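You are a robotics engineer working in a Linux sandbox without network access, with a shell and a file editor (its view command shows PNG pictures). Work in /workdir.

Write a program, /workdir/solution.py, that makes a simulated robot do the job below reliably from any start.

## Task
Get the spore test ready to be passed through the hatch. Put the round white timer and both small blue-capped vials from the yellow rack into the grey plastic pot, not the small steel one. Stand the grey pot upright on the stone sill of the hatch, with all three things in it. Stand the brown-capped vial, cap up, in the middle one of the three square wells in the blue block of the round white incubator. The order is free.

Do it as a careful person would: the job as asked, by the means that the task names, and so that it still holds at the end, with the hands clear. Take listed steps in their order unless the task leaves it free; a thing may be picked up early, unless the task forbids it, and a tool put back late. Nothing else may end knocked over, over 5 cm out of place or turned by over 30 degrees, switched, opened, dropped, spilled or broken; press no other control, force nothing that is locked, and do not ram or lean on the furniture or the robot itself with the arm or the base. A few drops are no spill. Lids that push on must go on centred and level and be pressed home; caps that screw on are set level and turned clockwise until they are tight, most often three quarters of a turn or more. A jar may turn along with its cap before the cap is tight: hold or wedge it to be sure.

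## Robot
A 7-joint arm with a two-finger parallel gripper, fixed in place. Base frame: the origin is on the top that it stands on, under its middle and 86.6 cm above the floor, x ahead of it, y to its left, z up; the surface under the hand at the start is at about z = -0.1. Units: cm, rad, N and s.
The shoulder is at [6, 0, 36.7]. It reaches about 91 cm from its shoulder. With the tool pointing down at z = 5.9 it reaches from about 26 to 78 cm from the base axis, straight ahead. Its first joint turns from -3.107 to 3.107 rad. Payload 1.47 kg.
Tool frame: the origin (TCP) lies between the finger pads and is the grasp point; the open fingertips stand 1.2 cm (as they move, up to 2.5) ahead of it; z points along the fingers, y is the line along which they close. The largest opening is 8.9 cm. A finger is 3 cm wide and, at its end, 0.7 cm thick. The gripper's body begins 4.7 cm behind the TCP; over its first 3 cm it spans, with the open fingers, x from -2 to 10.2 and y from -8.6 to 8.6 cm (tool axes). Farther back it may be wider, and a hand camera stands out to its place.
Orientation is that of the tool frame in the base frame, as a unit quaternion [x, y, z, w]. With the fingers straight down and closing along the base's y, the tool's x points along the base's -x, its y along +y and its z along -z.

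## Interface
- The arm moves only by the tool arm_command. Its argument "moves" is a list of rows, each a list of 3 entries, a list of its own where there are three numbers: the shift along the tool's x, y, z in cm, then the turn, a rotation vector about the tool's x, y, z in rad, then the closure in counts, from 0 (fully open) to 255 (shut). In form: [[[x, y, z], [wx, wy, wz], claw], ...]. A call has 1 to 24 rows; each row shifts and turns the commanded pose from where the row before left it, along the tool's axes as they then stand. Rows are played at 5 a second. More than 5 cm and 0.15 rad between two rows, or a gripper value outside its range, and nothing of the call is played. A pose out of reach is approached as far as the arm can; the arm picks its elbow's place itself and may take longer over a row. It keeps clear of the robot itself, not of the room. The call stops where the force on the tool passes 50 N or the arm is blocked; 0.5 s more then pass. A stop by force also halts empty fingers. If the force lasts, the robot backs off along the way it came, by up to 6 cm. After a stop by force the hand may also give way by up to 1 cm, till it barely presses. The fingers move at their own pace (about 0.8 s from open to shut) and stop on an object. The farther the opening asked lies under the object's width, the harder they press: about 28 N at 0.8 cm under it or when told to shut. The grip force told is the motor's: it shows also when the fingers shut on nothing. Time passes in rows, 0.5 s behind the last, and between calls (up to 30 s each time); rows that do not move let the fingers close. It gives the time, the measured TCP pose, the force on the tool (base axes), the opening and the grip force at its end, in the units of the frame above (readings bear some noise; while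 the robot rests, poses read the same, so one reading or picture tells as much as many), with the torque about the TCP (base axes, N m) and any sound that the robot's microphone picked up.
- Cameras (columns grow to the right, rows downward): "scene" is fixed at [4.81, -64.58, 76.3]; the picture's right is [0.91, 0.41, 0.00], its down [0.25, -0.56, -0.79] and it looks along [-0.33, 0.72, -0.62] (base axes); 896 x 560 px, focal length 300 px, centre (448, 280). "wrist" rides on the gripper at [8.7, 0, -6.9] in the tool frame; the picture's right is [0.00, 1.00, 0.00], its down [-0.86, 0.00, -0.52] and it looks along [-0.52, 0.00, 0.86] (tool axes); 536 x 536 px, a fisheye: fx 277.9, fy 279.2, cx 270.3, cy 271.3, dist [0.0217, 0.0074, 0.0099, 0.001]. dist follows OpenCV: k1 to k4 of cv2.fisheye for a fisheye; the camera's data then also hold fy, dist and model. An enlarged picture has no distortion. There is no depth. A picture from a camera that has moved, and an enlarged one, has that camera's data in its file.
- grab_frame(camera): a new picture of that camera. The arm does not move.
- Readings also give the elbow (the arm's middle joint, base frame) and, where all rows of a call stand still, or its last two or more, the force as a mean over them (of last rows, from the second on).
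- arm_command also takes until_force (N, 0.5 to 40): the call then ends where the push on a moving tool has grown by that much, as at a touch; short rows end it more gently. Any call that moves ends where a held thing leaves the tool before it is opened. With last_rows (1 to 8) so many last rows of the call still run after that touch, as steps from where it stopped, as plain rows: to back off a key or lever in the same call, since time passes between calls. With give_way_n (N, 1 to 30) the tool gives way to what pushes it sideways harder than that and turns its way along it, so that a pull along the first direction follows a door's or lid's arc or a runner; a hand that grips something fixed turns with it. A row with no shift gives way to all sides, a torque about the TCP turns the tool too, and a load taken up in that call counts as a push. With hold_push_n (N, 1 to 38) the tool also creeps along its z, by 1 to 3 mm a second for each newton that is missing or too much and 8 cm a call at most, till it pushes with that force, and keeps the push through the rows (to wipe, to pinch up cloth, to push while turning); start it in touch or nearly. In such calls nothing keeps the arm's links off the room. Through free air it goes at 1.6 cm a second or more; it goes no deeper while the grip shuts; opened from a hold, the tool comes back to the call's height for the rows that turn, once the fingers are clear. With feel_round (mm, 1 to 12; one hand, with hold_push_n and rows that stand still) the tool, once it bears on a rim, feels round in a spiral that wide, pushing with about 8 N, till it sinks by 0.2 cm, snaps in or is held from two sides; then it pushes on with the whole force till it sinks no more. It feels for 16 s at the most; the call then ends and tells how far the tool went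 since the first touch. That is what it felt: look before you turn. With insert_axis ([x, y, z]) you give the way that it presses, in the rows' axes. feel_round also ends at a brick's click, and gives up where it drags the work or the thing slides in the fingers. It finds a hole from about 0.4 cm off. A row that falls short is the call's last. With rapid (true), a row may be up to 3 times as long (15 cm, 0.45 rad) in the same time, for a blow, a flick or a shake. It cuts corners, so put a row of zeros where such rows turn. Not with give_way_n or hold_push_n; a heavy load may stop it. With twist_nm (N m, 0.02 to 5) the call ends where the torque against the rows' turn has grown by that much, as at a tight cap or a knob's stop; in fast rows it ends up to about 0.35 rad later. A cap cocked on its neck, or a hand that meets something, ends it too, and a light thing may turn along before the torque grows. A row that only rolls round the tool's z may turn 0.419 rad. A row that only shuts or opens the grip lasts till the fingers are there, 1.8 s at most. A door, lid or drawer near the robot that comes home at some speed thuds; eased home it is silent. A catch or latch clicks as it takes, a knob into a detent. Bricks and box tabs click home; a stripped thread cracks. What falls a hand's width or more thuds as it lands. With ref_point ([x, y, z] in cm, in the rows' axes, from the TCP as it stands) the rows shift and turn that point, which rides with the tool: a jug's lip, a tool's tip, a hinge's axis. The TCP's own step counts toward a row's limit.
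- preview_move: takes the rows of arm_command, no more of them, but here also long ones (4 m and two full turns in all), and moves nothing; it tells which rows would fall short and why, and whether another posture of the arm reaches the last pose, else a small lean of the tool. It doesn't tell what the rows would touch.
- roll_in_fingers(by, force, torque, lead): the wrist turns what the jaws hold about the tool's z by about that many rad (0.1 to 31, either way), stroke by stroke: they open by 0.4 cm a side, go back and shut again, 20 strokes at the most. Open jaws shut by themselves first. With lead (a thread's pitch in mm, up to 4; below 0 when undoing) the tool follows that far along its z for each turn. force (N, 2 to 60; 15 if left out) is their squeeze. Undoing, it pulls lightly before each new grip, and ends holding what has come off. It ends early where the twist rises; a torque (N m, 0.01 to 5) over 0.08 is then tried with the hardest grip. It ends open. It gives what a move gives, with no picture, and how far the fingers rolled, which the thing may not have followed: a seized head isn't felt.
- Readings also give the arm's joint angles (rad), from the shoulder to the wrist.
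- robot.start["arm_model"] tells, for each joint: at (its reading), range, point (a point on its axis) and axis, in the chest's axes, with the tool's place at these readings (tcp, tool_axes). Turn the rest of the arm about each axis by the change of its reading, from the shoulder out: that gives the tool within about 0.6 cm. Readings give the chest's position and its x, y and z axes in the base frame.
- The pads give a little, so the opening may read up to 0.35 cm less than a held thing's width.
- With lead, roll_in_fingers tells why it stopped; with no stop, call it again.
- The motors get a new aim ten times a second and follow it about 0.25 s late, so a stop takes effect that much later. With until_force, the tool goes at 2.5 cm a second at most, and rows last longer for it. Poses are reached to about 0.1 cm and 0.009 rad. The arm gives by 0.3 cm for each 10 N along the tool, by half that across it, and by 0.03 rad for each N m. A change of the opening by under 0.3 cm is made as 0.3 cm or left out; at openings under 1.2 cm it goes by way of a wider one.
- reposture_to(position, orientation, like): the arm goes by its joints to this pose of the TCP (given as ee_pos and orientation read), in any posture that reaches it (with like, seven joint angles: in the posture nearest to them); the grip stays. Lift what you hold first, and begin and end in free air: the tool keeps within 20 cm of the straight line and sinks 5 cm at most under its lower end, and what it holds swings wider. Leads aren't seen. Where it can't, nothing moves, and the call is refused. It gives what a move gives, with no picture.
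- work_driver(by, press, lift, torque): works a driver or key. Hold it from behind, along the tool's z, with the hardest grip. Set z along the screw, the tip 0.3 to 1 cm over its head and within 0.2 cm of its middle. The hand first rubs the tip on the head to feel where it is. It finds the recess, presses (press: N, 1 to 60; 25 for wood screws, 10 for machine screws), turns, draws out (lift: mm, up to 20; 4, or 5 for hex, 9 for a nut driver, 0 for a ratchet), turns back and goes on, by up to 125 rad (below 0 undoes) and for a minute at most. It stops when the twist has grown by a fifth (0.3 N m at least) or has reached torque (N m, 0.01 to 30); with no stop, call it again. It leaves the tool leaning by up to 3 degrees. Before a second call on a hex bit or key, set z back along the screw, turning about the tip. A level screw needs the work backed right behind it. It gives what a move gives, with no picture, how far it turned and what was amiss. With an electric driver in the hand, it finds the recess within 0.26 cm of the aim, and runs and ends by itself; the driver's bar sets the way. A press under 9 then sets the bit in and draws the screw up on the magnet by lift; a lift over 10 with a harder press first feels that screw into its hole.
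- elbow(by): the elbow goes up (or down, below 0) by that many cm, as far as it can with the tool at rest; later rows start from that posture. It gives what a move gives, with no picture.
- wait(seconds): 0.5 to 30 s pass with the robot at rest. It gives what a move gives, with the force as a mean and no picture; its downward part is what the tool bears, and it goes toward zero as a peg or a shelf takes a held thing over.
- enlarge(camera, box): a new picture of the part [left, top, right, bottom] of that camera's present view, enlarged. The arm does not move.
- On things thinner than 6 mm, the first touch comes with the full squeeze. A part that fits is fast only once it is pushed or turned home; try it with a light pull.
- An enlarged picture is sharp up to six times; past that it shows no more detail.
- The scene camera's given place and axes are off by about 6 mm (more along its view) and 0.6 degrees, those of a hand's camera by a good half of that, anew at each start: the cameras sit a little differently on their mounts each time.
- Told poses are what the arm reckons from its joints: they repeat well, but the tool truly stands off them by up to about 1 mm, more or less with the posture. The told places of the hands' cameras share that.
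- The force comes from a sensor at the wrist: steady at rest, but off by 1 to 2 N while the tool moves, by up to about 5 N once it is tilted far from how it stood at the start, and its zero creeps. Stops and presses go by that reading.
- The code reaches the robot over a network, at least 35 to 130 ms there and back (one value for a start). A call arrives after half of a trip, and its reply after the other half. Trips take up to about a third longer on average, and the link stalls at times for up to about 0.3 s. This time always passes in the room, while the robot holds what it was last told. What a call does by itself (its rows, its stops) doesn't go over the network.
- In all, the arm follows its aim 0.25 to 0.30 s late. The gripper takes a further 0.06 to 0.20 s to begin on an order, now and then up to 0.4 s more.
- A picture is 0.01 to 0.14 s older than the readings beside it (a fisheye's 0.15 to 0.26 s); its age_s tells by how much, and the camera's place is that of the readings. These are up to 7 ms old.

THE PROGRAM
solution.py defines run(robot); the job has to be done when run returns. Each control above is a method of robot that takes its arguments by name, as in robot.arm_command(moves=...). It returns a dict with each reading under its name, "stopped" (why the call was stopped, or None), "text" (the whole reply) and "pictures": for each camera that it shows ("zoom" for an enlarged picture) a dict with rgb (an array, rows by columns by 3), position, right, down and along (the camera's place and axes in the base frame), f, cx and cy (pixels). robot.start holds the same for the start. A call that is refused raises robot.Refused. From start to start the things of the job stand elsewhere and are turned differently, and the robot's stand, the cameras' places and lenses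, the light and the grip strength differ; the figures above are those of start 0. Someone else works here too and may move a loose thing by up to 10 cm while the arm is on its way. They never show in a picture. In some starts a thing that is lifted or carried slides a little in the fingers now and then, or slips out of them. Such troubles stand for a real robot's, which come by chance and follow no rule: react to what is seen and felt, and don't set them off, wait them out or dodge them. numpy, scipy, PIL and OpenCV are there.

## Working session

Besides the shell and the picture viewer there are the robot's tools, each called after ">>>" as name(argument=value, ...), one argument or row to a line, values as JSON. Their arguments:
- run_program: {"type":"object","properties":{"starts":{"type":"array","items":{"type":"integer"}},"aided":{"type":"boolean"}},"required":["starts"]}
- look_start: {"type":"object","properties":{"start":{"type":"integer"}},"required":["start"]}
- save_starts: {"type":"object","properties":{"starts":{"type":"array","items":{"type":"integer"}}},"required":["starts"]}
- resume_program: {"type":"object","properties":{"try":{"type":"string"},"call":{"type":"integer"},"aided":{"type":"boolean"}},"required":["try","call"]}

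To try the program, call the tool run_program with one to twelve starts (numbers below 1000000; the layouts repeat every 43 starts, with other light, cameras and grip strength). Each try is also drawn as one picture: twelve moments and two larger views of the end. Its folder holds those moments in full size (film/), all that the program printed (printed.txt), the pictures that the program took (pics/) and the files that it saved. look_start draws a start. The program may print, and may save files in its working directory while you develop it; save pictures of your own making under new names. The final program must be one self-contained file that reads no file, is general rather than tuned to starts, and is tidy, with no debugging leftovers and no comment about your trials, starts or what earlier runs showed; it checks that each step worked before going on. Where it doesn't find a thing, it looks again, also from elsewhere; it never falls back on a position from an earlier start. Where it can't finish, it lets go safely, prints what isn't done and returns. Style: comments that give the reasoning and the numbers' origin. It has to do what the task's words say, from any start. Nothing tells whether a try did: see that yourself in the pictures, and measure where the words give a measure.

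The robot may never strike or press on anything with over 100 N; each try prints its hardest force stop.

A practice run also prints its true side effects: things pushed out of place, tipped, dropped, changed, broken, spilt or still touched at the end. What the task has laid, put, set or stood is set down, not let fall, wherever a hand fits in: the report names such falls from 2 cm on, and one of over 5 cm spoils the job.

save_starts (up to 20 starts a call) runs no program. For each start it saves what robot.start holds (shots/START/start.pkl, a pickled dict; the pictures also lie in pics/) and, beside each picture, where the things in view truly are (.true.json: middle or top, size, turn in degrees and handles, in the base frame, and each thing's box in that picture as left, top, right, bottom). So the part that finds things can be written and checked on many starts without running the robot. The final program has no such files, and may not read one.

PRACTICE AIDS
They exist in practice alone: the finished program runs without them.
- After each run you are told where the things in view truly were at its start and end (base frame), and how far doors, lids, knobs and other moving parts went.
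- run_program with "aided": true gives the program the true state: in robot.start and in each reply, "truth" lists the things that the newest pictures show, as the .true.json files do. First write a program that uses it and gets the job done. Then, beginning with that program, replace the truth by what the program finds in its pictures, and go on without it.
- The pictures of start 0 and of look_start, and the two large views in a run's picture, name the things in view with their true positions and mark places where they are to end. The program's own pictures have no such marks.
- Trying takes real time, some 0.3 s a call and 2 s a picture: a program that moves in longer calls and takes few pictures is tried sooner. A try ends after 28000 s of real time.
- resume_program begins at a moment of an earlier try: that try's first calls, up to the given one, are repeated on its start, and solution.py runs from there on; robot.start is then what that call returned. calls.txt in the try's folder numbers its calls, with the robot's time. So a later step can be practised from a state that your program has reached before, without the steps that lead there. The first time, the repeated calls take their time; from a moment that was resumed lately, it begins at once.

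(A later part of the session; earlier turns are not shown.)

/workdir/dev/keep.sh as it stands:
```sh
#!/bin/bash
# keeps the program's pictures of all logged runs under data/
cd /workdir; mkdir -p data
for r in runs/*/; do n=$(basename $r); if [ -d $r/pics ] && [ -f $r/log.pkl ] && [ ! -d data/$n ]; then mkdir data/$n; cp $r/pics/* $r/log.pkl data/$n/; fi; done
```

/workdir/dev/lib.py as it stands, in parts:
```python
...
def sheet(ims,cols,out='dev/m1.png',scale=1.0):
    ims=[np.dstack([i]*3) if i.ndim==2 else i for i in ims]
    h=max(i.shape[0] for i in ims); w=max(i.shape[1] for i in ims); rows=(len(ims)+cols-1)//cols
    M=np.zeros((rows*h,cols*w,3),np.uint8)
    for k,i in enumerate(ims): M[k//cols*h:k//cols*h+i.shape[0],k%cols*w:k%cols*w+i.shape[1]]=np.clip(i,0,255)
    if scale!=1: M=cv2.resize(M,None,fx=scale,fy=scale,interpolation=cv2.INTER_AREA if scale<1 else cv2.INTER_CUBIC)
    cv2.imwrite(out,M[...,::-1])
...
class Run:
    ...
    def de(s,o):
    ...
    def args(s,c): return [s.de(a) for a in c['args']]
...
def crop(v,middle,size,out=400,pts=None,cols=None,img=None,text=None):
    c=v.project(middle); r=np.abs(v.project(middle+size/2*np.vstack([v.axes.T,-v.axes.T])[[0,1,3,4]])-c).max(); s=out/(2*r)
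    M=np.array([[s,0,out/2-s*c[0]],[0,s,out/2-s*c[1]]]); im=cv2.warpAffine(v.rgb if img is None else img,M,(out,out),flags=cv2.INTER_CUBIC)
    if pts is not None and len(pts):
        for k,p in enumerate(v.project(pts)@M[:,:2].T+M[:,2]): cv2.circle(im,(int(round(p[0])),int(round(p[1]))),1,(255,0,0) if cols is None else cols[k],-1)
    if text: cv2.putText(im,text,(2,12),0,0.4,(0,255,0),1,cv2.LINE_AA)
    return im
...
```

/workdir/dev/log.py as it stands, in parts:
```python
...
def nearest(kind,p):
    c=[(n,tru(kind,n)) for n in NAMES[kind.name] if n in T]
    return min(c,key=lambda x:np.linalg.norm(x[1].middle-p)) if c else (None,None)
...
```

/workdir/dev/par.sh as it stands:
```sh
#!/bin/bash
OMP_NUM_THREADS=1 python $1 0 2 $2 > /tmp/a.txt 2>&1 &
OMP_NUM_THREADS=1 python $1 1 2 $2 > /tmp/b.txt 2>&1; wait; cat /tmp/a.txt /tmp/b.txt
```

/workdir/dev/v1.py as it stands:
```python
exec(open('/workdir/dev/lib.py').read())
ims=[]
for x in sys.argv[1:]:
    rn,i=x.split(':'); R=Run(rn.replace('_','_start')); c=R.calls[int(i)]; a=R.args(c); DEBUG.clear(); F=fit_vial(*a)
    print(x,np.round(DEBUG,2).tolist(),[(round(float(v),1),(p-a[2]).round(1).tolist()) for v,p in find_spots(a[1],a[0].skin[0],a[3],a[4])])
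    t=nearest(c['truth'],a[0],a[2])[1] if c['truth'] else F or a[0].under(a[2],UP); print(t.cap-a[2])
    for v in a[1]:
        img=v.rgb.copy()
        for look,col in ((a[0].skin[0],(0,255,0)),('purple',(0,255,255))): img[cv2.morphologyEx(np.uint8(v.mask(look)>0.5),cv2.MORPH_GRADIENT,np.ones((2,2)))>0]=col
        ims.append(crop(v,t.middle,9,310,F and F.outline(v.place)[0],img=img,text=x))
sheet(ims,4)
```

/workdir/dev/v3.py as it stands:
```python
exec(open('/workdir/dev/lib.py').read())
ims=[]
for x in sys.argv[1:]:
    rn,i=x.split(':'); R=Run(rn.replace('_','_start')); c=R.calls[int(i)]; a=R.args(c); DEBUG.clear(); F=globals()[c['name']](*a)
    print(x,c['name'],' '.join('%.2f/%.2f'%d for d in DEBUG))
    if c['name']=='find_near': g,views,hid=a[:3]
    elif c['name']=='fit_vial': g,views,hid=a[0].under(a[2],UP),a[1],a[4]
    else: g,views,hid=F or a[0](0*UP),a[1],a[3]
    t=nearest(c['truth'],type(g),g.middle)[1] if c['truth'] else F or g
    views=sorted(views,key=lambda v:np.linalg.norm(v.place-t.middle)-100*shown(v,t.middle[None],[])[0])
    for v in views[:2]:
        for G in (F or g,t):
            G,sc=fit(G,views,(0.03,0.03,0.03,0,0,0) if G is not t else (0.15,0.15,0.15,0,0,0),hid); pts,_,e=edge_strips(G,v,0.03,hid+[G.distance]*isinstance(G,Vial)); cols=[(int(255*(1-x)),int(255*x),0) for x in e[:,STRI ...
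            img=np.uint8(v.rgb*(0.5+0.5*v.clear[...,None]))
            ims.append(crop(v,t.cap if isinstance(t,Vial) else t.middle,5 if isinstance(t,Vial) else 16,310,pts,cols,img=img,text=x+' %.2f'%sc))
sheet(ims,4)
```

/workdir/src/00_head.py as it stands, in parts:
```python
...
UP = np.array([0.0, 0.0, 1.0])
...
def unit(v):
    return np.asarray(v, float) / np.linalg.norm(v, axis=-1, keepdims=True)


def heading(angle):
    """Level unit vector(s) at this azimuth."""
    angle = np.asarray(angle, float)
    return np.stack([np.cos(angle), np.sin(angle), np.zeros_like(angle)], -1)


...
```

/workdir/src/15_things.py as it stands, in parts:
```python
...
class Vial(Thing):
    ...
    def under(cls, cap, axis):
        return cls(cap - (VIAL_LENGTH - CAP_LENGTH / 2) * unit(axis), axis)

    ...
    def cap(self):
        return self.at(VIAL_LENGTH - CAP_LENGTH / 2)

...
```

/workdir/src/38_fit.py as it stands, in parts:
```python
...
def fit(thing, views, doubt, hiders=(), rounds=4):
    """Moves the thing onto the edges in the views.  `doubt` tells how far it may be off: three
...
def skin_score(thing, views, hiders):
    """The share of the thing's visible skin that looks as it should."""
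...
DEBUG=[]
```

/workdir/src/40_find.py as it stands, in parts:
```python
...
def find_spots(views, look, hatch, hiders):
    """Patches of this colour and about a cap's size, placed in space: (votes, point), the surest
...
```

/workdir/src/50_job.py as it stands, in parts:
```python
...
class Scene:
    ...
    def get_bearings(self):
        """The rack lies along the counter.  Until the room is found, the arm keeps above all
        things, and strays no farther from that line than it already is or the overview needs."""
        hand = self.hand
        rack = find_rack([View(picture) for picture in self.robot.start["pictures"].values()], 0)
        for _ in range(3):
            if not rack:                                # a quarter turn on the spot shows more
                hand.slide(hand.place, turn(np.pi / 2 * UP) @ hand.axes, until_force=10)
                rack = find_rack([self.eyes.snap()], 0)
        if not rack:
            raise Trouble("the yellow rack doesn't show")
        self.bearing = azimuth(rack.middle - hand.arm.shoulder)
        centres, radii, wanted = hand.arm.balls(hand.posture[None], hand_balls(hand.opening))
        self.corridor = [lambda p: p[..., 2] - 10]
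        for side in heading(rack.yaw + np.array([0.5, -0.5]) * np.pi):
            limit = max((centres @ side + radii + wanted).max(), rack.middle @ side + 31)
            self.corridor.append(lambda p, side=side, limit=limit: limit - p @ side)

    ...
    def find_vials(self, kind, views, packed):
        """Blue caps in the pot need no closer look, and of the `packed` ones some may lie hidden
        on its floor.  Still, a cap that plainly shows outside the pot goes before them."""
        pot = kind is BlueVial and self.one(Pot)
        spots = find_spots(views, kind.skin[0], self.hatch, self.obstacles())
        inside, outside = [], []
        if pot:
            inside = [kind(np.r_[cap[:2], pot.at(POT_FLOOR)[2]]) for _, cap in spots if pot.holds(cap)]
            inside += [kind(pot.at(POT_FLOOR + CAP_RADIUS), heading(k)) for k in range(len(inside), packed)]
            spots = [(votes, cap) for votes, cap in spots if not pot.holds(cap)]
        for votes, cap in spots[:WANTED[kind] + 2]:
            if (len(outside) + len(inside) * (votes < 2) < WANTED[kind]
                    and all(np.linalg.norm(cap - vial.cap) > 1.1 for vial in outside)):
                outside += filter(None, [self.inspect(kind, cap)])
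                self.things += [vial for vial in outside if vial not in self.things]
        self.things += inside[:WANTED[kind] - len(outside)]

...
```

>>> run_program(
  starts=[51,52,53,54],
  aided=true,
)

```text
start 51: the program ran to its end; ended at 857 s after 569 calls; force stops 0; side effects: vial rapid was dropped, not set down; blue-capped control spore vial was let fall 10 cm into its place; picture: runs/017_start51/film.png
truly, at the start (base frame, cm): kitchen timer middle [15.5, -27.8, 1.3], turned -138.0 degrees; drip pot middle [45.5, -20.4, 2.6], turned 26.0 degrees; blue-capped control spore vial middle [35.4, -44.6, 3.0], turned -45.0 degrees; blue-capped processed spore vial middle [38.4, -47.5, 3.0], turned -45.0 degrees; hatch sill top [40.0, 21.1, 7.4], turned -45.0 degrees; brown-capped processed spore vial middle [32.4, -41.6, 3.0], turned -45.0 degrees; incubator middle well top [69.5, -55.7, 3.6], turned -45.0 degrees; dial middle [15.5, -27.8, 4.4], turned to 0.0 degrees (shut 0.0, open 355.0); hatch right bolt middle [60.0, -14.4, 56.9], slid to 0.0 (shut 0.0, open 4.0); gallipot middle [58.8, -33.9, 1.8], turned -45.0 degrees; vial rack middle [36.9, -46.1, 1.1], turned -45.0 degrees
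truly, at the end (base frame, cm): kitchen timer middle [55.5, 6.8, 9.5], turned -175.0 degrees; drip pot middle [55.0, 5.4, 10.4], turned -58.0 degrees; hatch sill top [40.0, 21.1, 7.4], turned -45.0 degrees; brown-capped processed spore vial middle [31.9, -46.9, 0.1], turned -134.0 degrees; incubator middle well top [69.5, -55.7, 3.6], turned -45.0 degrees; vial rack middle [36.9, -46.1, 1.1], turned -45.0 degrees; gallipot middle [58.8, -33.9, 1.8], turned -45.0 degrees
truly, parts that move: dial turns from 0 (shut) to 355 (open) degrees: 0 at the start, 0 to 0.6 on the way, 0.5 at the end; hatch right bolt slides from 0 (shut) to 40 (open) mm: 0 at the start, 0 to 0 on the way, 0 at the end
faults {'brown-capped vial': 'lift', 'blue-capped vial': 'transit'}
INJECT brown-capped vial lift at [ 31.88 -40.68  12.34] call 62
Looking again: lifting the brown-capped vial failed (injected).
Looking again: the fingers met something beside the brown-capped vial.
Looking again: the fingers met something beside the brown-capped vial.
Looking again: the fingers met something beside the brown-capped vial.
Looking again: the fingers met something beside the brown-capped vial.
  MISS fit_vial  brown-capped p 81 [ 0.3   0.29 -0.02]
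Looking again: the fingers met something beside the brown-capped vial.
  MISS fit_vial  brown-capped p 95 [ 0.3   0.27 -0.01]
INJECT blue-capped vial transit! at [ 42.2  -23.83  17.  ] call 439
Looking again: injected.
  MISS fit_vial  brown-capped p 114 [-1.41  1.8  -1.95]
  MISS find_nea put drip pot 119 [-0.36  0.32 -0.35]
Not done: the brown-capped vial isn't standing in the middle well.
dz5.74; dz0.32; dz0.30; dz0.38; dz0.31; dz0.28; timer 6.10 dz0.20; blue- 1.18 dz10.41; blue- 1.18 dz0.93; grey  0.59 dz-0.11; end t 857.0 calls 569 pics 158 cpu 95

start 52: the program ran to its end; ended at 642 s after 415 calls; force stops 0; side effects: none; picture: runs/017_start52/film.png
truly, at the start (base frame, cm): kitchen timer middle [24.2, -6.1, 1.6], turned 7.0 degrees; drip pot middle [35.0, 3.4, 2.9], turned -64.0 degrees; blue-capped control spore vial middle [38.6, -33.8, 3.3], turned -44.0 degrees; blue-capped processed spore vial middle [41.6, -36.7, 3.3], turned -44.0 degrees; hatch sill top [42.1, 32.0, 7.7], turned -44.0 degrees; brown-capped processed spore vial middle [35.5, -30.9, 3.3], turned -44.0 degrees; incubator middle well top [72.8, -44.4, 3.9], turned -44.0 degrees; vial rack middle [40.1, -35.2, 1.4], turned -44.0 degrees; dial middle [24.2, -6.1, 4.6], turned to 0.0 degrees (shut 0.0, open 355.0)
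truly, at the end (base frame, cm): kitchen timer middle [57.0, 16.9, 9.8], turned -23.0 degrees; drip pot middle [58.0, 16.0, 10.7], turned -110.0 degrees; blue-capped control spore vial middle [59.5, 12.9, 10.9], turned -37.0 degrees; blue-capped processed spore vial middle [61.2, 14.6, 10.9], turned -26.0 degrees; hatch sill top [42.1, 32.0, 7.7], turned -44.0 degrees; brown-capped processed spore vial middle [72.8, -44.3, 6.7], turned -48.0 degrees; incubator middle well top [72.8, -44.4, 3.9], turned -44.0 degrees; vial rack middle [40.0, -35.3, 1.4], turned -43.0 degrees; gallipot middle [61.7, -22.7, 2.1], turned -44.0 degrees
truly, parts that move: dial turns from 0 (shut) to 355 (open) degrees: 0 at the start, 0 to 0 on the way, 0 at the end
faults {'brown-capped vial': 'lift', 'blue-capped vial': 'transit'}
INJECT brown-capped vial lift at [ 34.73 -30.18  13.53] call 64
Looking again: lifting the brown-capped vial failed (injected).
  MISS fit_vial  brown-capped p 25 [ 0.06 -0.35  0.11]
  MISS find_nea take brown-capped p 29 [ 0.04 -0.29  0.35]
  MISS find_nea take brown-capped p 30 [ 0.01 -0.33  0.21]
Looking again: the brown-capped vial didn't come to rest where it should.
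INJECT blue-capped vial transit! at [ 45.01 -26.97  14.89] call 254
Looking again: injected.
dz6.55; brown 1.23 dz0.07; brown 1.23 dz0.10; timer 6.15 dz0.28; blue- 1.23 dz7.46; blue- 1.23 dz0.13; blue- 1.23 dz0.49; grey  0.87 dz-0.10; end t 641.8 calls 415 pics 102 cpu 60

start 53: the program ran to its end; ended at 2089 s after 1386 calls; force stops 0; side effects: none; picture: runs/017_start53/film.png
truly, at the start (base frame, cm): kitchen timer middle [16.3, -15.1, 1.3], turned -138.0 degrees; drip pot middle [41.3, -6.1, 2.6], turned 102.0 degrees; blue-capped control spore vial middle [38.9, -32.4, 3.0], turned -43.0 degrees; blue-capped processed spore vial middle [41.9, -35.3, 3.0], turned -43.0 degrees; hatch sill top [41.4, 33.4, 7.4], turned -43.0 degrees; brown-capped processed spore vial middle [35.8, -29.5, 3.0], turned -43.0 degrees; incubator middle well top [73.3, -42.5, 3.6], turned -43.0 degrees; dial middle [16.3, -15.1, 4.4], turned to 0.0 degrees (shut 0.0, open 355.0); vial rack middle [40.4, -33.8, 1.1], turned -43.0 degrees
truly, at the end (base frame, cm): kitchen timer middle [57.0, 19.2, 9.5], turned -45.0 degrees; drip pot middle [57.3, 17.8, 10.4], turned 97.0 degrees; blue-capped control spore vial middle [38.9, -32.4, 3.0], turned -43.0 degrees; blue-capped processed spore vial middle [42.5, -35.2, 3.0], turned -20.0 degrees; hatch sill top [41.4, 33.4, 7.4], turned -43.0 degrees; brown-capped processed spore vial middle [73.1, -42.5, 6.4], turned -16.0 degrees; incubator middle well top [73.3, -42.5, 3.6], turned -43.0 degrees; vial rack middle [40.4, -33.8, 1.1], turned -43.0 degrees; gallipot middle [61.9, -21.0, 1.8], turned -43.0 degrees
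truly, parts that move: dial turns from 0 (shut) to 355 (open) degrees: 0 at the start, 0 to 0.2 on the way, 0.2 at the end
_nea take blue-capped pr 125 none
Looking again: the blue-capped vial isn't where it was.
  MISS fit_vial  blue-capped pr 137 [ 0.88  0.13 -0.27]
  MISS find_nea take blue-capped pr 139 none
Looking again: the blue-capped vial isn't where it was.
  MISS fit_vial  blue-capped pr 151 [ 0.88  0.14 -0.23]
  MISS find_nea take blue-capped pr 153 none
Looking again: the blue-capped vial isn't where it was.
  MISS find_sta  drip pot 156 [ 0.32  0.64 -0.53]
  MISS fit_vial  blue-capped pr 165 [ 0.74  0.3  -0.7 ]
  MISS find_nea take blue-capped pr 167 none
Looking again: the blue-capped vial isn't where it was.
  MISS fit_vial  blue-capped pr 179 [ 0.98  0.09 -0.15]
  MISS find_nea take blue-capped pr 181 none
Looking again: the blue-capped vial isn't where it was.
  MISS fit_vial  blue-capped pr 193 [ 0.82  0.06 -0.25]
  MISS find_nea take blue-capped pr 195 none
Looking again: the blue-capped vial isn't where it was.
  MISS find_nea take blue-capped pr 210 none
Looking again: the blue-capped vial isn't where it was.
  MISS find_nea take blue-capped pr 225 none
Looking again: the blue-capped vial isn't where it was.
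  MISS fit_vial  blue-capped pr 237 [ 0.9   0.11 -0.25]
  MISS find_nea take blue-capped pr 239 none
Looking again: the blue-capped vial isn't where it was.
  MISS fit_vial  blue-capped pr 251 [ 0.81  0.07 -0.22]
  MISS find_nea  drip pot 262 [-0.1   0.11 -0.35]
  MISS fit_vial  blue-capped pr 267 [ 0.88  0.15 -0.24]
  MISS find_nea take drip pot 269 [ 0.49 -0.18 -0.38]
  MISS find_nea take drip pot 270 [ 0.42 -0.2  -0.21]
   ! kitchen timer moved 1.5 t=1697.8 call 1114 [58.9, 17.7, 9.5] 0
   ! drip pot moved 0.9 t=1697.8 call 1114 [58.6, 16.9, 10.4] 0
  MISS find_nea move drip pot 271 [-0.25  0.48 -0.34]
  MISS fit_vial  blue-capped pr 286 [ 0.75  0.27 -0.72]
  MISS find_nea take drip pot 289 [-0.09  0.47 -0.14]
   ! kitchen timer moved 0.8 t=1862.9 call 1227 [39.8, -3.2, 1.7] 0
  MISS find_nea take drip pot 307 [-0.37  0.52 -0.44]
  MISS fit_vial  blue-capped pr 324 [ 0.88  0.15 -0.27]
Not done: the grey pot isn't filled.
Not done: the blue-capped vial isn't in the grey pot.
Not done: the blue-capped vial isn't in the grey pot.
Not done: the grey pot isn't standing on the sill.
dz4.04; brown 1.25 dz0.17; timer 6.14 dz8.15; timer 6.11 dz8.28; dz3.14; timer 6.14 dz0.26; dz3.83; grey  0.29 dz0.66; grey  0.64 dz-0.19; grey  0.29 dz0.01; grey  0.77 dz-0.20; grey  0.61 dz0.12; grey  0.32 dz1.77; grey  0.29 dz0.02; end t 2089.2 calls 1386 pics 388 cpu 232

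start 54: the program ran to its end; ended at 1024 s after 635 calls; force stops 0; side effects: none; picture: runs/017_start54/film.png
truly, at the start (base frame, cm): kitchen timer middle [23.9, -26.4, 0.8], turned -36.0 degrees; drip pot middle [33.7, -16.4, 2.1], turned 166.0 degrees; blue-capped control spore vial middle [37.0, -42.1, 2.5], turned -43.0 degrees; blue-capped processed spore vial middle [40.1, -44.9, 2.5], turned -43.0 degrees; hatch sill top [39.4, 23.8, 6.9], turned -43.0 degrees; brown-capped processed spore vial middle [34.0, -39.2, 2.5], turned -43.0 degrees; incubator middle well top [71.5, -52.1, 3.1], turned -43.0 degrees; hatch right bolt middle [60.6, -11.1, 56.3], slid to 0.0 (shut 0.0, open 4.0); dial middle [23.9, -26.4, 3.9], turned to 0.0 degrees (shut 0.0, open 355.0); gallipot middle [60.0, -30.6, 1.3], turned -43.0 degrees
truly, at the end (base frame, cm): kitchen timer middle [55.6, 9.2, 9.0], turned -81.0 degrees; drip pot middle [55.2, 7.8, 9.9], turned 90.0 degrees; blue-capped processed spore vial middle [55.5, 3.5, 10.1], turned -47.0 degrees; hatch sill top [39.4, 23.8, 6.9], turned -43.0 degrees; brown-capped processed spore vial middle [35.6, -49.5, 1.9], turned -167.0 degrees; incubator middle well top [71.5, -52.1, 3.1], turned -43.0 degrees; vial rack middle [38.4, -43.5, 0.6], turned -42.0 degrees; gallipot middle [60.0, -30.6, 1.3], turned -43.0 degrees
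truly, parts that move: hatch right bolt slides from 0 (shut) to 40 (open) mm: 0 at the start, 0 to 0 on the way, 0 at the end; dial turns from 0 (shut) to 355 (open) degrees: 0 at the start, 0 to 0 on the way, 0 at the end
faults {'brown-capped vial': 'lift', 'blue-capped vial': 'lift'}
   ! drip pot moved 9.1 t=64.0 call 36 [40.1, -22.8, 2.1] 0
INJECT brown-capped vial lift at [ 33.47 -38.31  12.14] call 62
Looking again: lifting the brown-capped vial failed (injected).
  MISS fit_vial  brown-capped p 25 [ 0.15 -0.64 -0.17]
  MISS fit_vial  blue-capped pr 28 [ 0.2  -0.22 -0.44]
  MISS find_nea take brown-capped p 29 [ 0.17 -0.67 -0.22]
  MISS find_nea take brown-capped p 30 [ 0.15 -0.67 -0.11]
Looking again: the brown-capped vial didn't come to rest where it should.
  MISS find_nea take brown-capped p 45 [-0.39  0.38  0.2 ]
Looking again: the fingers met something beside the brown-capped vial.
  MISS find_nea take brown-capped p 59 [-1.06  1.09  0.2 ]
Looking again: the brown-capped vial isn't where it was.
  MISS find_nea take brown-capped p 73 [-0.46  0.49  0.11]
Looking again: the fingers met something beside the brown-capped vial.
  MISS fit_vial  brown-capped p 83 [-0.1   0.18  0.5 ]
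  MISS find_nea take brown-capped p 87 [-0.8   0.7   0.49]
  MISS find_nea take brown-capped p 88 [-0.44  0.27  0.54]
Looking again: the brown-capped vial didn't come to rest where it should.
INJECT blue-capped vial lift at [ 36.87 -41.97  11.07] call 477
Looking again: lifting the blue-capped vial failed (injected).
Not done: the brown-capped vial isn't standing in the middle well.
dz5.99; brown 1.24 dz-0.26; dz0.27; dz0.30; brown 0.80 dz-2.11; timer 6.16 dz0.83; dz4.47; blue- 1.20 dz0.18; blue- 1.16 dz0.68; grey  0.64 dz-0.19; end t 1024.4 calls 635 pics 167 cpu 106
```

```bash
cd /workdir && dev/keep.sh; head -40 runs/017_start53/printed.txt | cut -c1-200; cat > dev/ls.py <<'E'
exec(open('/workdir/dev/lib.py').read())
R=Run(sys.argv[1].replace('_','_start')); lo,hi=map(int,sys.argv[2:4])
for i,c in list(enumerate(R.calls))[lo:hi]:
    if c['name'] in('find_spots','find_rack'): continue
    r=R.de(c['result']); a=c['args']; views=[x for x in a if x[0]=='list' and x[1] and x[1][0][0]=='view']
    print(i,'n%d'%c['n'],c['name'],c['stack'][:2],[v[1] for v in views[0][1]][-3:] if views else '',r and (r.name[:5],r.foot,getattr(r,'axis','')))
E
python dev/ls.py 017_51 14 32; python dev/v3.py 017_51:25 017_51:29 017_52:25 017_52:30 017_54:25
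```

```text
faults {'brown-capped vial': 'lift', 'blue-capped vial': 'lift'}
INJECT brown-capped vial lift at [ 35.05 -28.77  10.7 ] call 61
Looking again: lifting the brown-capped vial failed (injected).
   [reposture_to] call 150 t=234.1 the held thing left the tool; the commanded pose i [0.0, 0.4, -1.0] []
Looking again: a move didn't get there (the held thing left the tool; the commanded pose is now the measured one).
   [reposture_to] call 215 t=333.1 the held thing left the tool; the commanded pose i [-0.5, 0.3, 0.3] []
Looking again: a move didn't get there (the held thing left the tool; the commanded pose is now the measured one).
   ! kitchen timer moved 6.5 t=423.2 call 274 [25.5, -18.3, 1.3] 0
Looking again: the fingers met something beside the timer.
INJECT blue-capped vial lift at [ 41.9  -35.13  10.86] call 359
Looking again: lifting the blue-capped vial failed (injected).
  MISS find_nea take blue-capped pr 97 none
Looking again: the blue-capped vial isn't where it was.
  MISS find_sta  drip pot 100 [ 0.29  0.62 -0.44]
  MISS fit_vial  blue-capped pr 109 [ 0.82  0.06 -0.23]
  MISS find_nea take blue-capped pr 111 none
Looking again: the blue-capped vial isn't where it was.
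  MISS fit_vial  blue-capped pr 123 [ 0.89  0.14 -0.28]
  MISS find_nea take blue-capped pr 125 none
Looking again: the blue-capped vial isn't where it was.
  MISS fit_vial  blue-capped pr 137 [ 0.88  0.13 -0.27]
  MISS find_nea take blue-capped pr 139 none
Looking again: the blue-capped vial isn't where it was.
  MISS fit_vial  blue-capped pr 151 [ 0.88  0.14 -0.23]
  MISS find_nea take blue-capped pr 153 none
Looking again: the blue-capped vial isn't where it was.
  MISS find_sta  drip pot 156 [ 0.32  0.64 -0.53]
  MISS fit_vial  blue-capped pr 165 [ 0.74  0.3  -0.7 ]
  MISS find_nea take blue-capped pr 167 none
Looking again: the blue-capped vial isn't where it was.
  MISS fit_vial  blue-capped pr 179 [ 0.98  0.09 -0.15]
  MISS find_nea take blue-capped pr 181 none
Looking again: the blue-capped vial isn't where it was.
  MISS fit_vial  blue-capped pr 193 [ 0.82  0.06 -0.25]
  MISS find_nea take blue-capped pr 195 none
Looking again: the blue-capped vial isn't where it was.
  MISS find_nea take blue-capped pr 210 none
Looking again: the blue-capped vial isn't where it was.
  MISS find_nea take blue-capped pr 225 none
Looking again: the blue-capped vial isn't where it was.
14 n55 find_near ['confirm', 'take'] [16] ('brown', array([ 32.43, -41.65,   0.23]), array([0., 0., 1.]))
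15 n59 find_near ['confirm', 'take'] [17] ('brown', array([ 32.4 , -41.62,   0.03]), array([0., 0., 1.]))
17 n86 find_block ['find_things', 'survey'] [21, 22, 23] ('incub', array([ 69.4 , -55.66,   3.58]), '')
18 n86 find_standing ['find_things', 'survey'] [21, 22, 23] ('grey ', array([ 45.41, -20.42,  -0.4 ]), array([0., 0., 1.]))
19 n86 find_standing ['find_things', 'survey'] [21, 22, 23] ('timer', array([ 15.5 , -27.78,  -0.45]), array([0., 0., 1.]))
20 n86 find_standing ['find_things', 'survey'] [21, 22, 23] ('steel', array([ 58.69, -33.87,  -0.58]), array([0., 0., 1.]))
21 n92 find_near ['find_things', 'survey'] [24, 25] ('incub', array([ 69.49, -55.73,   3.53]), '')
22 n98 find_near ['find_things', 'survey'] [26, 27] ('grey ', array([ 45.47, -20.41,  -0.56]), array([0., 0., 1.]))
23 n98 find_standing ['find_things', 'survey'] [25, 26, 27] ('timer', array([ 15.51, -27.75,  -0.45]), array([0., 0., 1.]))
25 n104 fit_vial ['inspect', 'find_vials'] [28, 29] ('brown', array([ 33.77, -49.01,  -0.06]), array([-0.66,  0.75,  0.05]))
27 n110 fit_vial ['inspect', 'find_vials'] [30, 31] ('blue-', array([ 35.41, -44.6 ,   0.05]), array([0., 0., 1.]))
28 n116 fit_vial ['inspect', 'find_vials'] [32, 33] ('blue-', array([ 38.39, -47.52,   0.13]), array([0., 0., 1.]))
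29 n120 find_near ['confirm', 'take'] [34] ('brown', array([ 33.83, -49.  ,  -0.07]), array([-0.67,  0.74,  0.05]))
31 n144 find_block ['find_things', 'survey'] [38, 39, 40] ('incub', array([ 69.37, -55.66,   3.66]), '')
017_51:25 fit_vial 0.38/0.75 0.39/0.74 0.39/0.26 0.38/0.25 0.43/0.75 0.39/0.67 0.43/0.74 0.41/0.62 0.44/0.93 0.41/0.75 0.60/0.88
017_51:29 find_near 0.60/1.00 0.41/0.75 0.34/0.00 0.36/0.00 0.30/0.00 0.29/0.00 0.37/1.00 0.60/1.00
017_52:25 fit_vial 0.47/1.00 0.47/1.00 0.47/1.00 0.39/0.84 0.39/0.88 0.36/1.00 0.49/0.69
017_52:30 find_near 0.59/1.00 0.36/0.50 0.40/0.00 0.22/0.62 0.20/0.00 0.24/0.00 0.27/0.00 0.60/1.00
017_54:25 fit_vial 0.46/0.88 0.47/0.88 0.28/0.54 0.26/0.50 0.45/0.88 0.38/0.75 0.37/0.81 0.42/0.78 0.39/1.00
```

View /workdir/dev/m1.png

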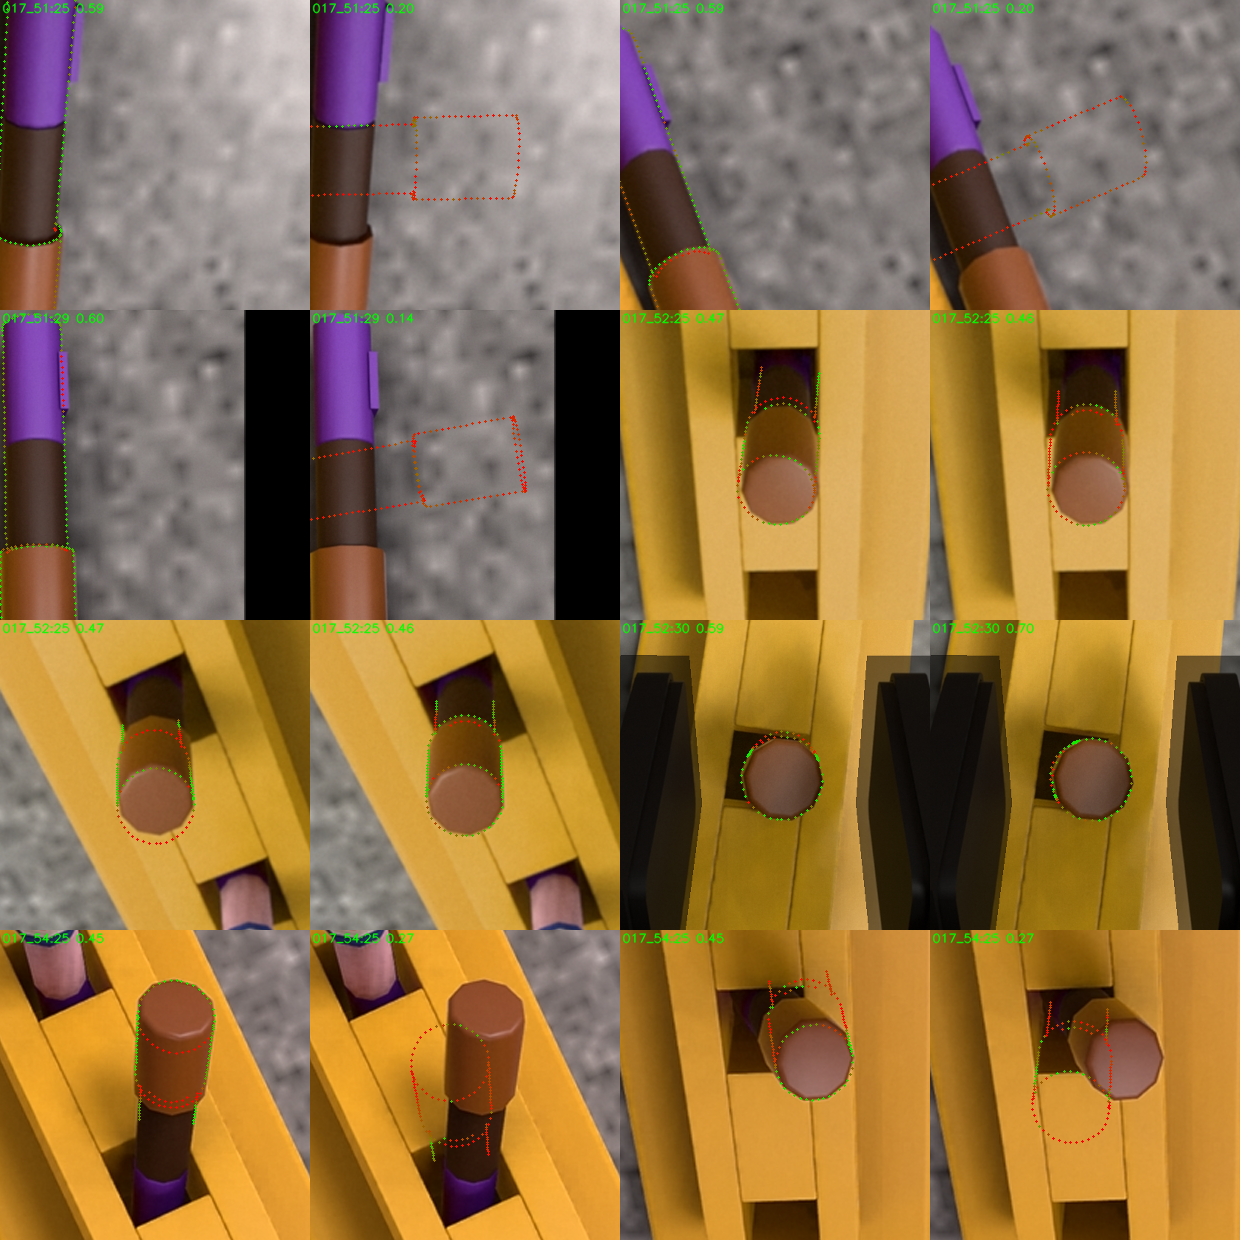

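```bash
cd /workdir && sed -n 116,128p runs/017_start51/calls.txt | cut -c1-260; OMP_NUM_THREADS=1 python - <<'E'
exec(open('/workdir/dev/lib.py').read())
ims=[]
for rn in ('017_start51','017_start52','017_start54'):
    R=Run(rn)
    for i,c in enumerate(R.calls):
        if c['name']=='find_near' and c['stack'][1]=='take' and 'Vial' in c['args'][0][1]:
            a=R.args(c); g=a[0]; v=a[1][0]
            if not g.lies: continue
            place,axes=R.pics[v.index]['pose']
            print(rn,i,c['n'],'up in tool',axes[2],'axis in tool',g.axis@axes,'cap h %.2f'%(g.cap[2]-R.hatch.corner[2]),'az %.2f'%g.axis[2])
            ims.append(crop(v,g.middle,8,240,text=rn[-2:]+':%d'%i))
sheet(ims,5)
E
```

```text
116 174.7 s enlarge
117 177.6 s arm_command
118 180.0 s reposture_to
119 181.2 s wait
120 181.2 s enlarge
121 182.5 s arm_command
122 185.7 s arm_command
123 187.9 s arm_command
124 190.4 s reposture_to
125 192.4 s arm_command
126 193.5 s wait
127 193.5 s grab_frame
128 197.3 s reposture_to
017_start51 29 120 up in tool [ 0.64 -0.26 -0.72] axis in tool [-0.72  0.   -0.7 ] cap h 0.59 az 0.05
017_start51 43 178 up in tool [ 0.65 -0.26 -0.71] axis in tool [-0.72 -0.   -0.7 ] cap h 0.59 az 0.03
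017_start51 57 236 up in tool [ 0.66 -0.26 -0.71] axis in tool [-0.72  0.   -0.7 ] cap h 0.53 az 0.02
017_start51 71 294 up in tool [ 0.64 -0.26 -0.72] axis in tool [-0.72 -0.   -0.7 ] cap h 0.61 az 0.05
017_start51 85 352 up in tool [-0.39  0.26 -0.88] axis in tool [ 0.89  0.   -0.45] cap h 0.62 az 0.05
017_start54 45 200 up in tool [-0.3  -0.26 -0.92] axis in tool [ 0.96 -0.   -0.27] cap h 0.59 az -0.04
017_start54 59 258 up in tool [-0.47 -0.26 -0.85] axis in tool [ 0.89 -0.   -0.45] cap h 0.60 az -0.03
017_start54 73 313 up in tool [-0.45 -0.26 -0.86] axis in tool [ 0.89 -0.   -0.45] cap h 0.58 az -0.01
017_start54 87 371 up in tool [-0.46 -0.26 -0.85] axis in tool [ 0.89 -0.   -0.45] cap h 0.94 az -0.02
017_start54 88 375 up in tool [-0.46 -0.26 -0.85] axis in tool [ 0.89 -0.   -0.45] cap h 0.94 az -0.02
```

View /workdir/dev/m1.png

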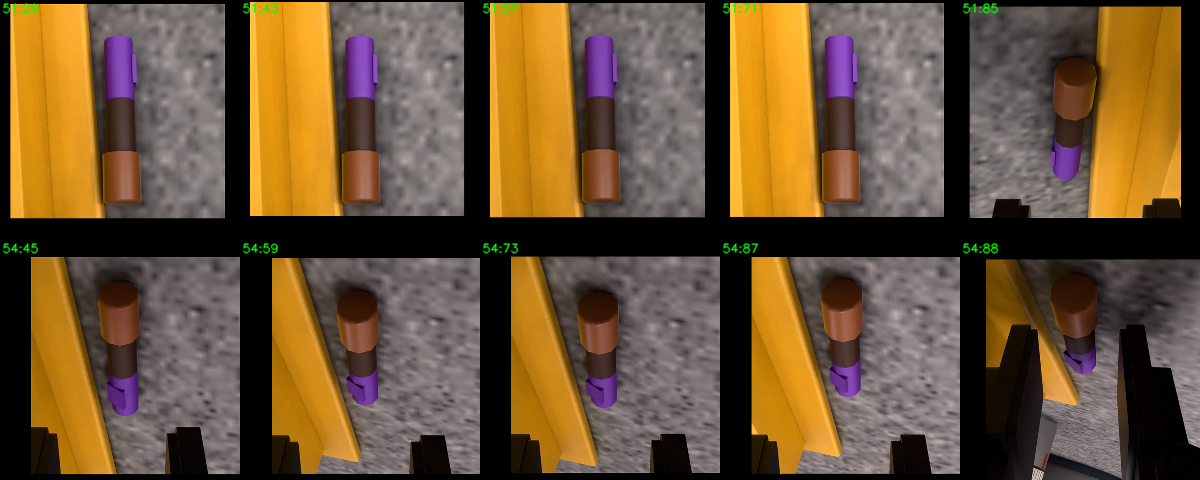

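```bash
cd /workdir && python - <<'E'
s=open('dev/v1.py').read()
s=s.replace("print(t.cap-a[2])","print('true tilt',c['truth'] and c['truth'][nearest(c['truth'],a[0],a[2])[0]]['tilt'],F and (F.middle-t.middle,F.axis))").replace("np.round(DEBUG,2).tolist()","' '.join('%.2f/%.1f'%d for d in DEBUG)")
open('dev/v1.py','w').write(s)
E
python dev/v1.py 017_53:95 017_53:109 017_53:165 017_53:123 017_54:28 016_37:42 017_51:114 017_52:25
```

```text
017_53:95 0.61/1.0 0.61/1.0 0.60/1.0 0.39/0.7 0.50/1.0 0.45/0.8 0.49/1.0 [(2.0, [4.5, -3.0, 0.2]), (2.0, [0.1, -0.0, 0.2]), (2.0, [1.4, -1.4, 3.5])]
true tilt 0 (array([ 0.01,  0.08, -0.01]), array([0., 0., 1.]))
017_53:109 0.46/1.0 0.47/1.0 0.34/1.0 0.36/0.9 0.35/1.0 0.33/0.8 0.34/0.8 [(2.0, [-0.1, 0.2, -0.3]), (2.0, [-4.3, 2.9, 0.1])]
true tilt 20 (array([ 0.82,  0.06, -0.33]), array([0., 0., 1.]))
017_53:165 0.48/1.0 0.47/1.0 0.32/1.0 0.34/0.9 0.34/1.0 0.33/0.7 0.31/0.8 [(2.0, [-0.1, 0.2, -0.1]), (2.0, [-4.3, 2.8, 0.3])]
true tilt 20 (array([ 0.74,  0.3 , -0.8 ]), array([0., 0., 1.]))
017_53:123 0.45/1.0 0.45/1.0 0.34/1.0 0.36/0.9 0.34/1.0 0.32/0.8 0.33/0.8 [(2.0, [0.1, 0.0, -0.1]), (2.0, [-4.2, 2.7, 0.4])]
true tilt 20 (array([ 0.89,  0.14, -0.38]), array([0., 0., 1.]))
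017_54:28 0.55/1.0 0.55/1.0 0.32/1.0 0.36/1.0 0.54/1.0 0.39/0.8 0.57/1.0 0.52/0.8 0.46/1.0 [(2.0, [-0.1, -0.0, 0.1]), (2.0, [-3.2, 2.9, 0.9])]
true tilt 0 (array([ 0.2 , -0.22, -0.44]), array([0., 0., 1.]))
016_37:42 0.68/1.0 0.67/1.0 0.67/1.0 0.65/1.0 0.46/0.9 0.66/1.0 0.47/1.0 [(2.0, [0.1, 0.1, 0.2])]
true tilt 0 (array([-0.24, -0.33, -0.21]), array([0., 0., 1.]))
017_51:114 0.38/0.7 0.41/0.7 0.39/0.3 0.39/0.3 0.40/0.8 0.40/0.6 0.38/0.8 0.33/0.6 0.38/0.8 0.36/0.8 0.41/0.8 [(2.0, [-0.2, 0.3, 0.2]), (0.9, [0.9, -0.9, 0.0])]
true tilt 88 (array([-1.41,  1.8 , -1.95]), array([0., 0., 1.]))
017_52:25 0.47/1.0 0.47/1.0 0.47/1.0 0.39/0.8 0.39/0.9 0.36/1.0 0.49/0.7 [(2.0, [0.1, -0.2, 0.8]), (0.4, [4.1, -3.9, 1.5])]
true tilt 0 (array([ 0.06, -0.35,  0.11]), array([-0.02,  0.11,  0.99]))
```

View /workdir/dev/m1.png

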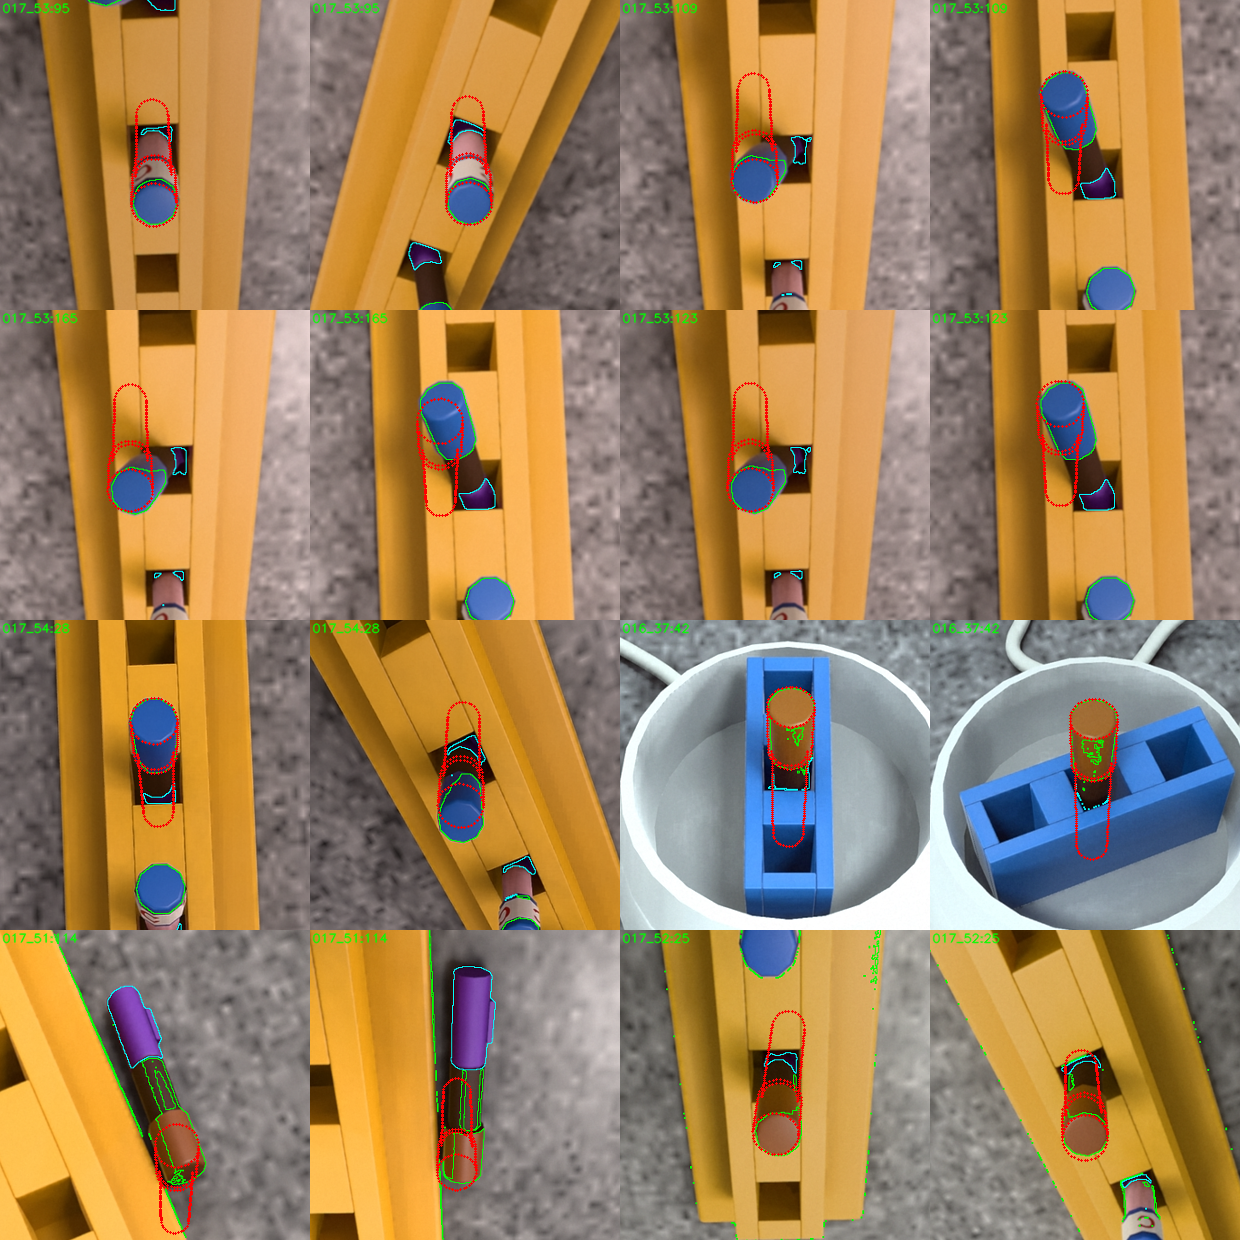

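```bash
cd /workdir && cat > /tmp/w.py <<'E'
exec(open('/workdir/dev/lib.py').read())
rng=np.random.default_rng(0)
for x in '017_53:109 017_53:165 017_53:123 017_54:28 017_54:25 017_51:114 017_52:25 015_32:10 016_39:10 016_38:13'.split()[int(sys.argv[1])::2]:
    rn,i=x.split(':'); R=Run(rn.replace('_','_start')); c=R.calls[int(i)]; kind,views,near,hatch,hid=R.args(c); n,t=nearest(c['truth'],kind,near-2*UP)
    cap=[cap for _, cap in find_spots(views, kind.skin[0], hatch, hid) if np.linalg.norm(cap - near) < 3][0]
    out=[]; t0=time.process_time()
    for k in range(80):
        ax=unit(UP+0.2*rng.normal(size=3)) if c['truth'][n]['tilt']<50 or k%4==0 else heading(rng.uniform(0,7))
        F,s=fit(kind.under(cap+0.3*rng.normal(size=3)-0.3*ax,ax),views,(0.4,0.4,0.4,0.12,0.12,0.12),hid)
        F,s=fit(F,views,(0.2,0.2,0.2,0.06,0.06,0.06),hid)
        out.append((s,skin_score(F,views,hid),np.linalg.norm(F.middle-t.middle),np.degrees(np.arccos(F.axis[2]))))
    out.sort(reverse=True); good=[o for o in out if o[2]<0.3]; bad=[o for o in out if o[2]>0.45]
    print(x,'tilt',c['truth'][n]['tilt'],'good',len(good),np.array(good[:1]),'bad',np.array(bad[:1]),'top',np.array(out[0]),'%.0fs'%(time.process_time()-t0))
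E
dev/par.sh /tmp/w.py
```

```text
017_53:109 tilt 20 good 24 [[ 0.76  1.    0.13 19.78]] bad [[ 0.52  1.    0.54 11.39]] top [ 0.76  1.    0.13 19.78] 15s
017_53:123 tilt 20 good 12 [[ 0.76  1.    0.15 19.77]] bad [[ 0.54  0.81  0.63 19.16]] top [ 0.76  1.    0.15 19.77] 15s
017_54:25 tilt 19 good 11 [[ 0.62  0.81  0.07 20.34]] bad [[ 0.5   0.88  0.5  10.37]] top [ 0.62  0.81  0.07 20.34] 14s
017_52:25 tilt 0 good 20 [[0.47 1.   0.15 3.46]] bad [[ 0.47  1.    0.74 13.77]] top [0.47 0.75 0.37 5.63] 14s
016_39:10 tilt 0 good 9 [[0.45 1.   0.2  2.55]] bad [[ 0.43  0.25  1.   24.42]] top [0.45 1.   0.2  2.55] 14s
017_53:165 tilt 20 good 23 [[ 0.74  1.    0.13 20.04]] bad [[ 0.52  1.    0.58 10.69]] top [ 0.74  1.    0.13 20.04] 15s
017_54:28 tilt 0 good 33 [[0.56 1.   0.26 3.61]] bad [[0.59 1.   0.47 0.34]] top [0.59 1.   0.47 0.34] 15s
017_51:114 tilt 88 good 0 [] bad [[ 0.45  0.75  0.69 92.04]] top [ 0.45  0.75  0.69 92.04] 16s
015_32:10 tilt 0 good 7 [[0.43 1.   0.21 2.26]] bad [[0.42 0.62 0.81 6.12]] top [0.43 1.   0.21 2.26] 15s
016_38:13 tilt 0 good 4 [[0.46 1.   0.25 6.51]] bad [[0.52 0.51 0.76 7.84]] top [0.52 0.51 0.76 7.84] 15s
```

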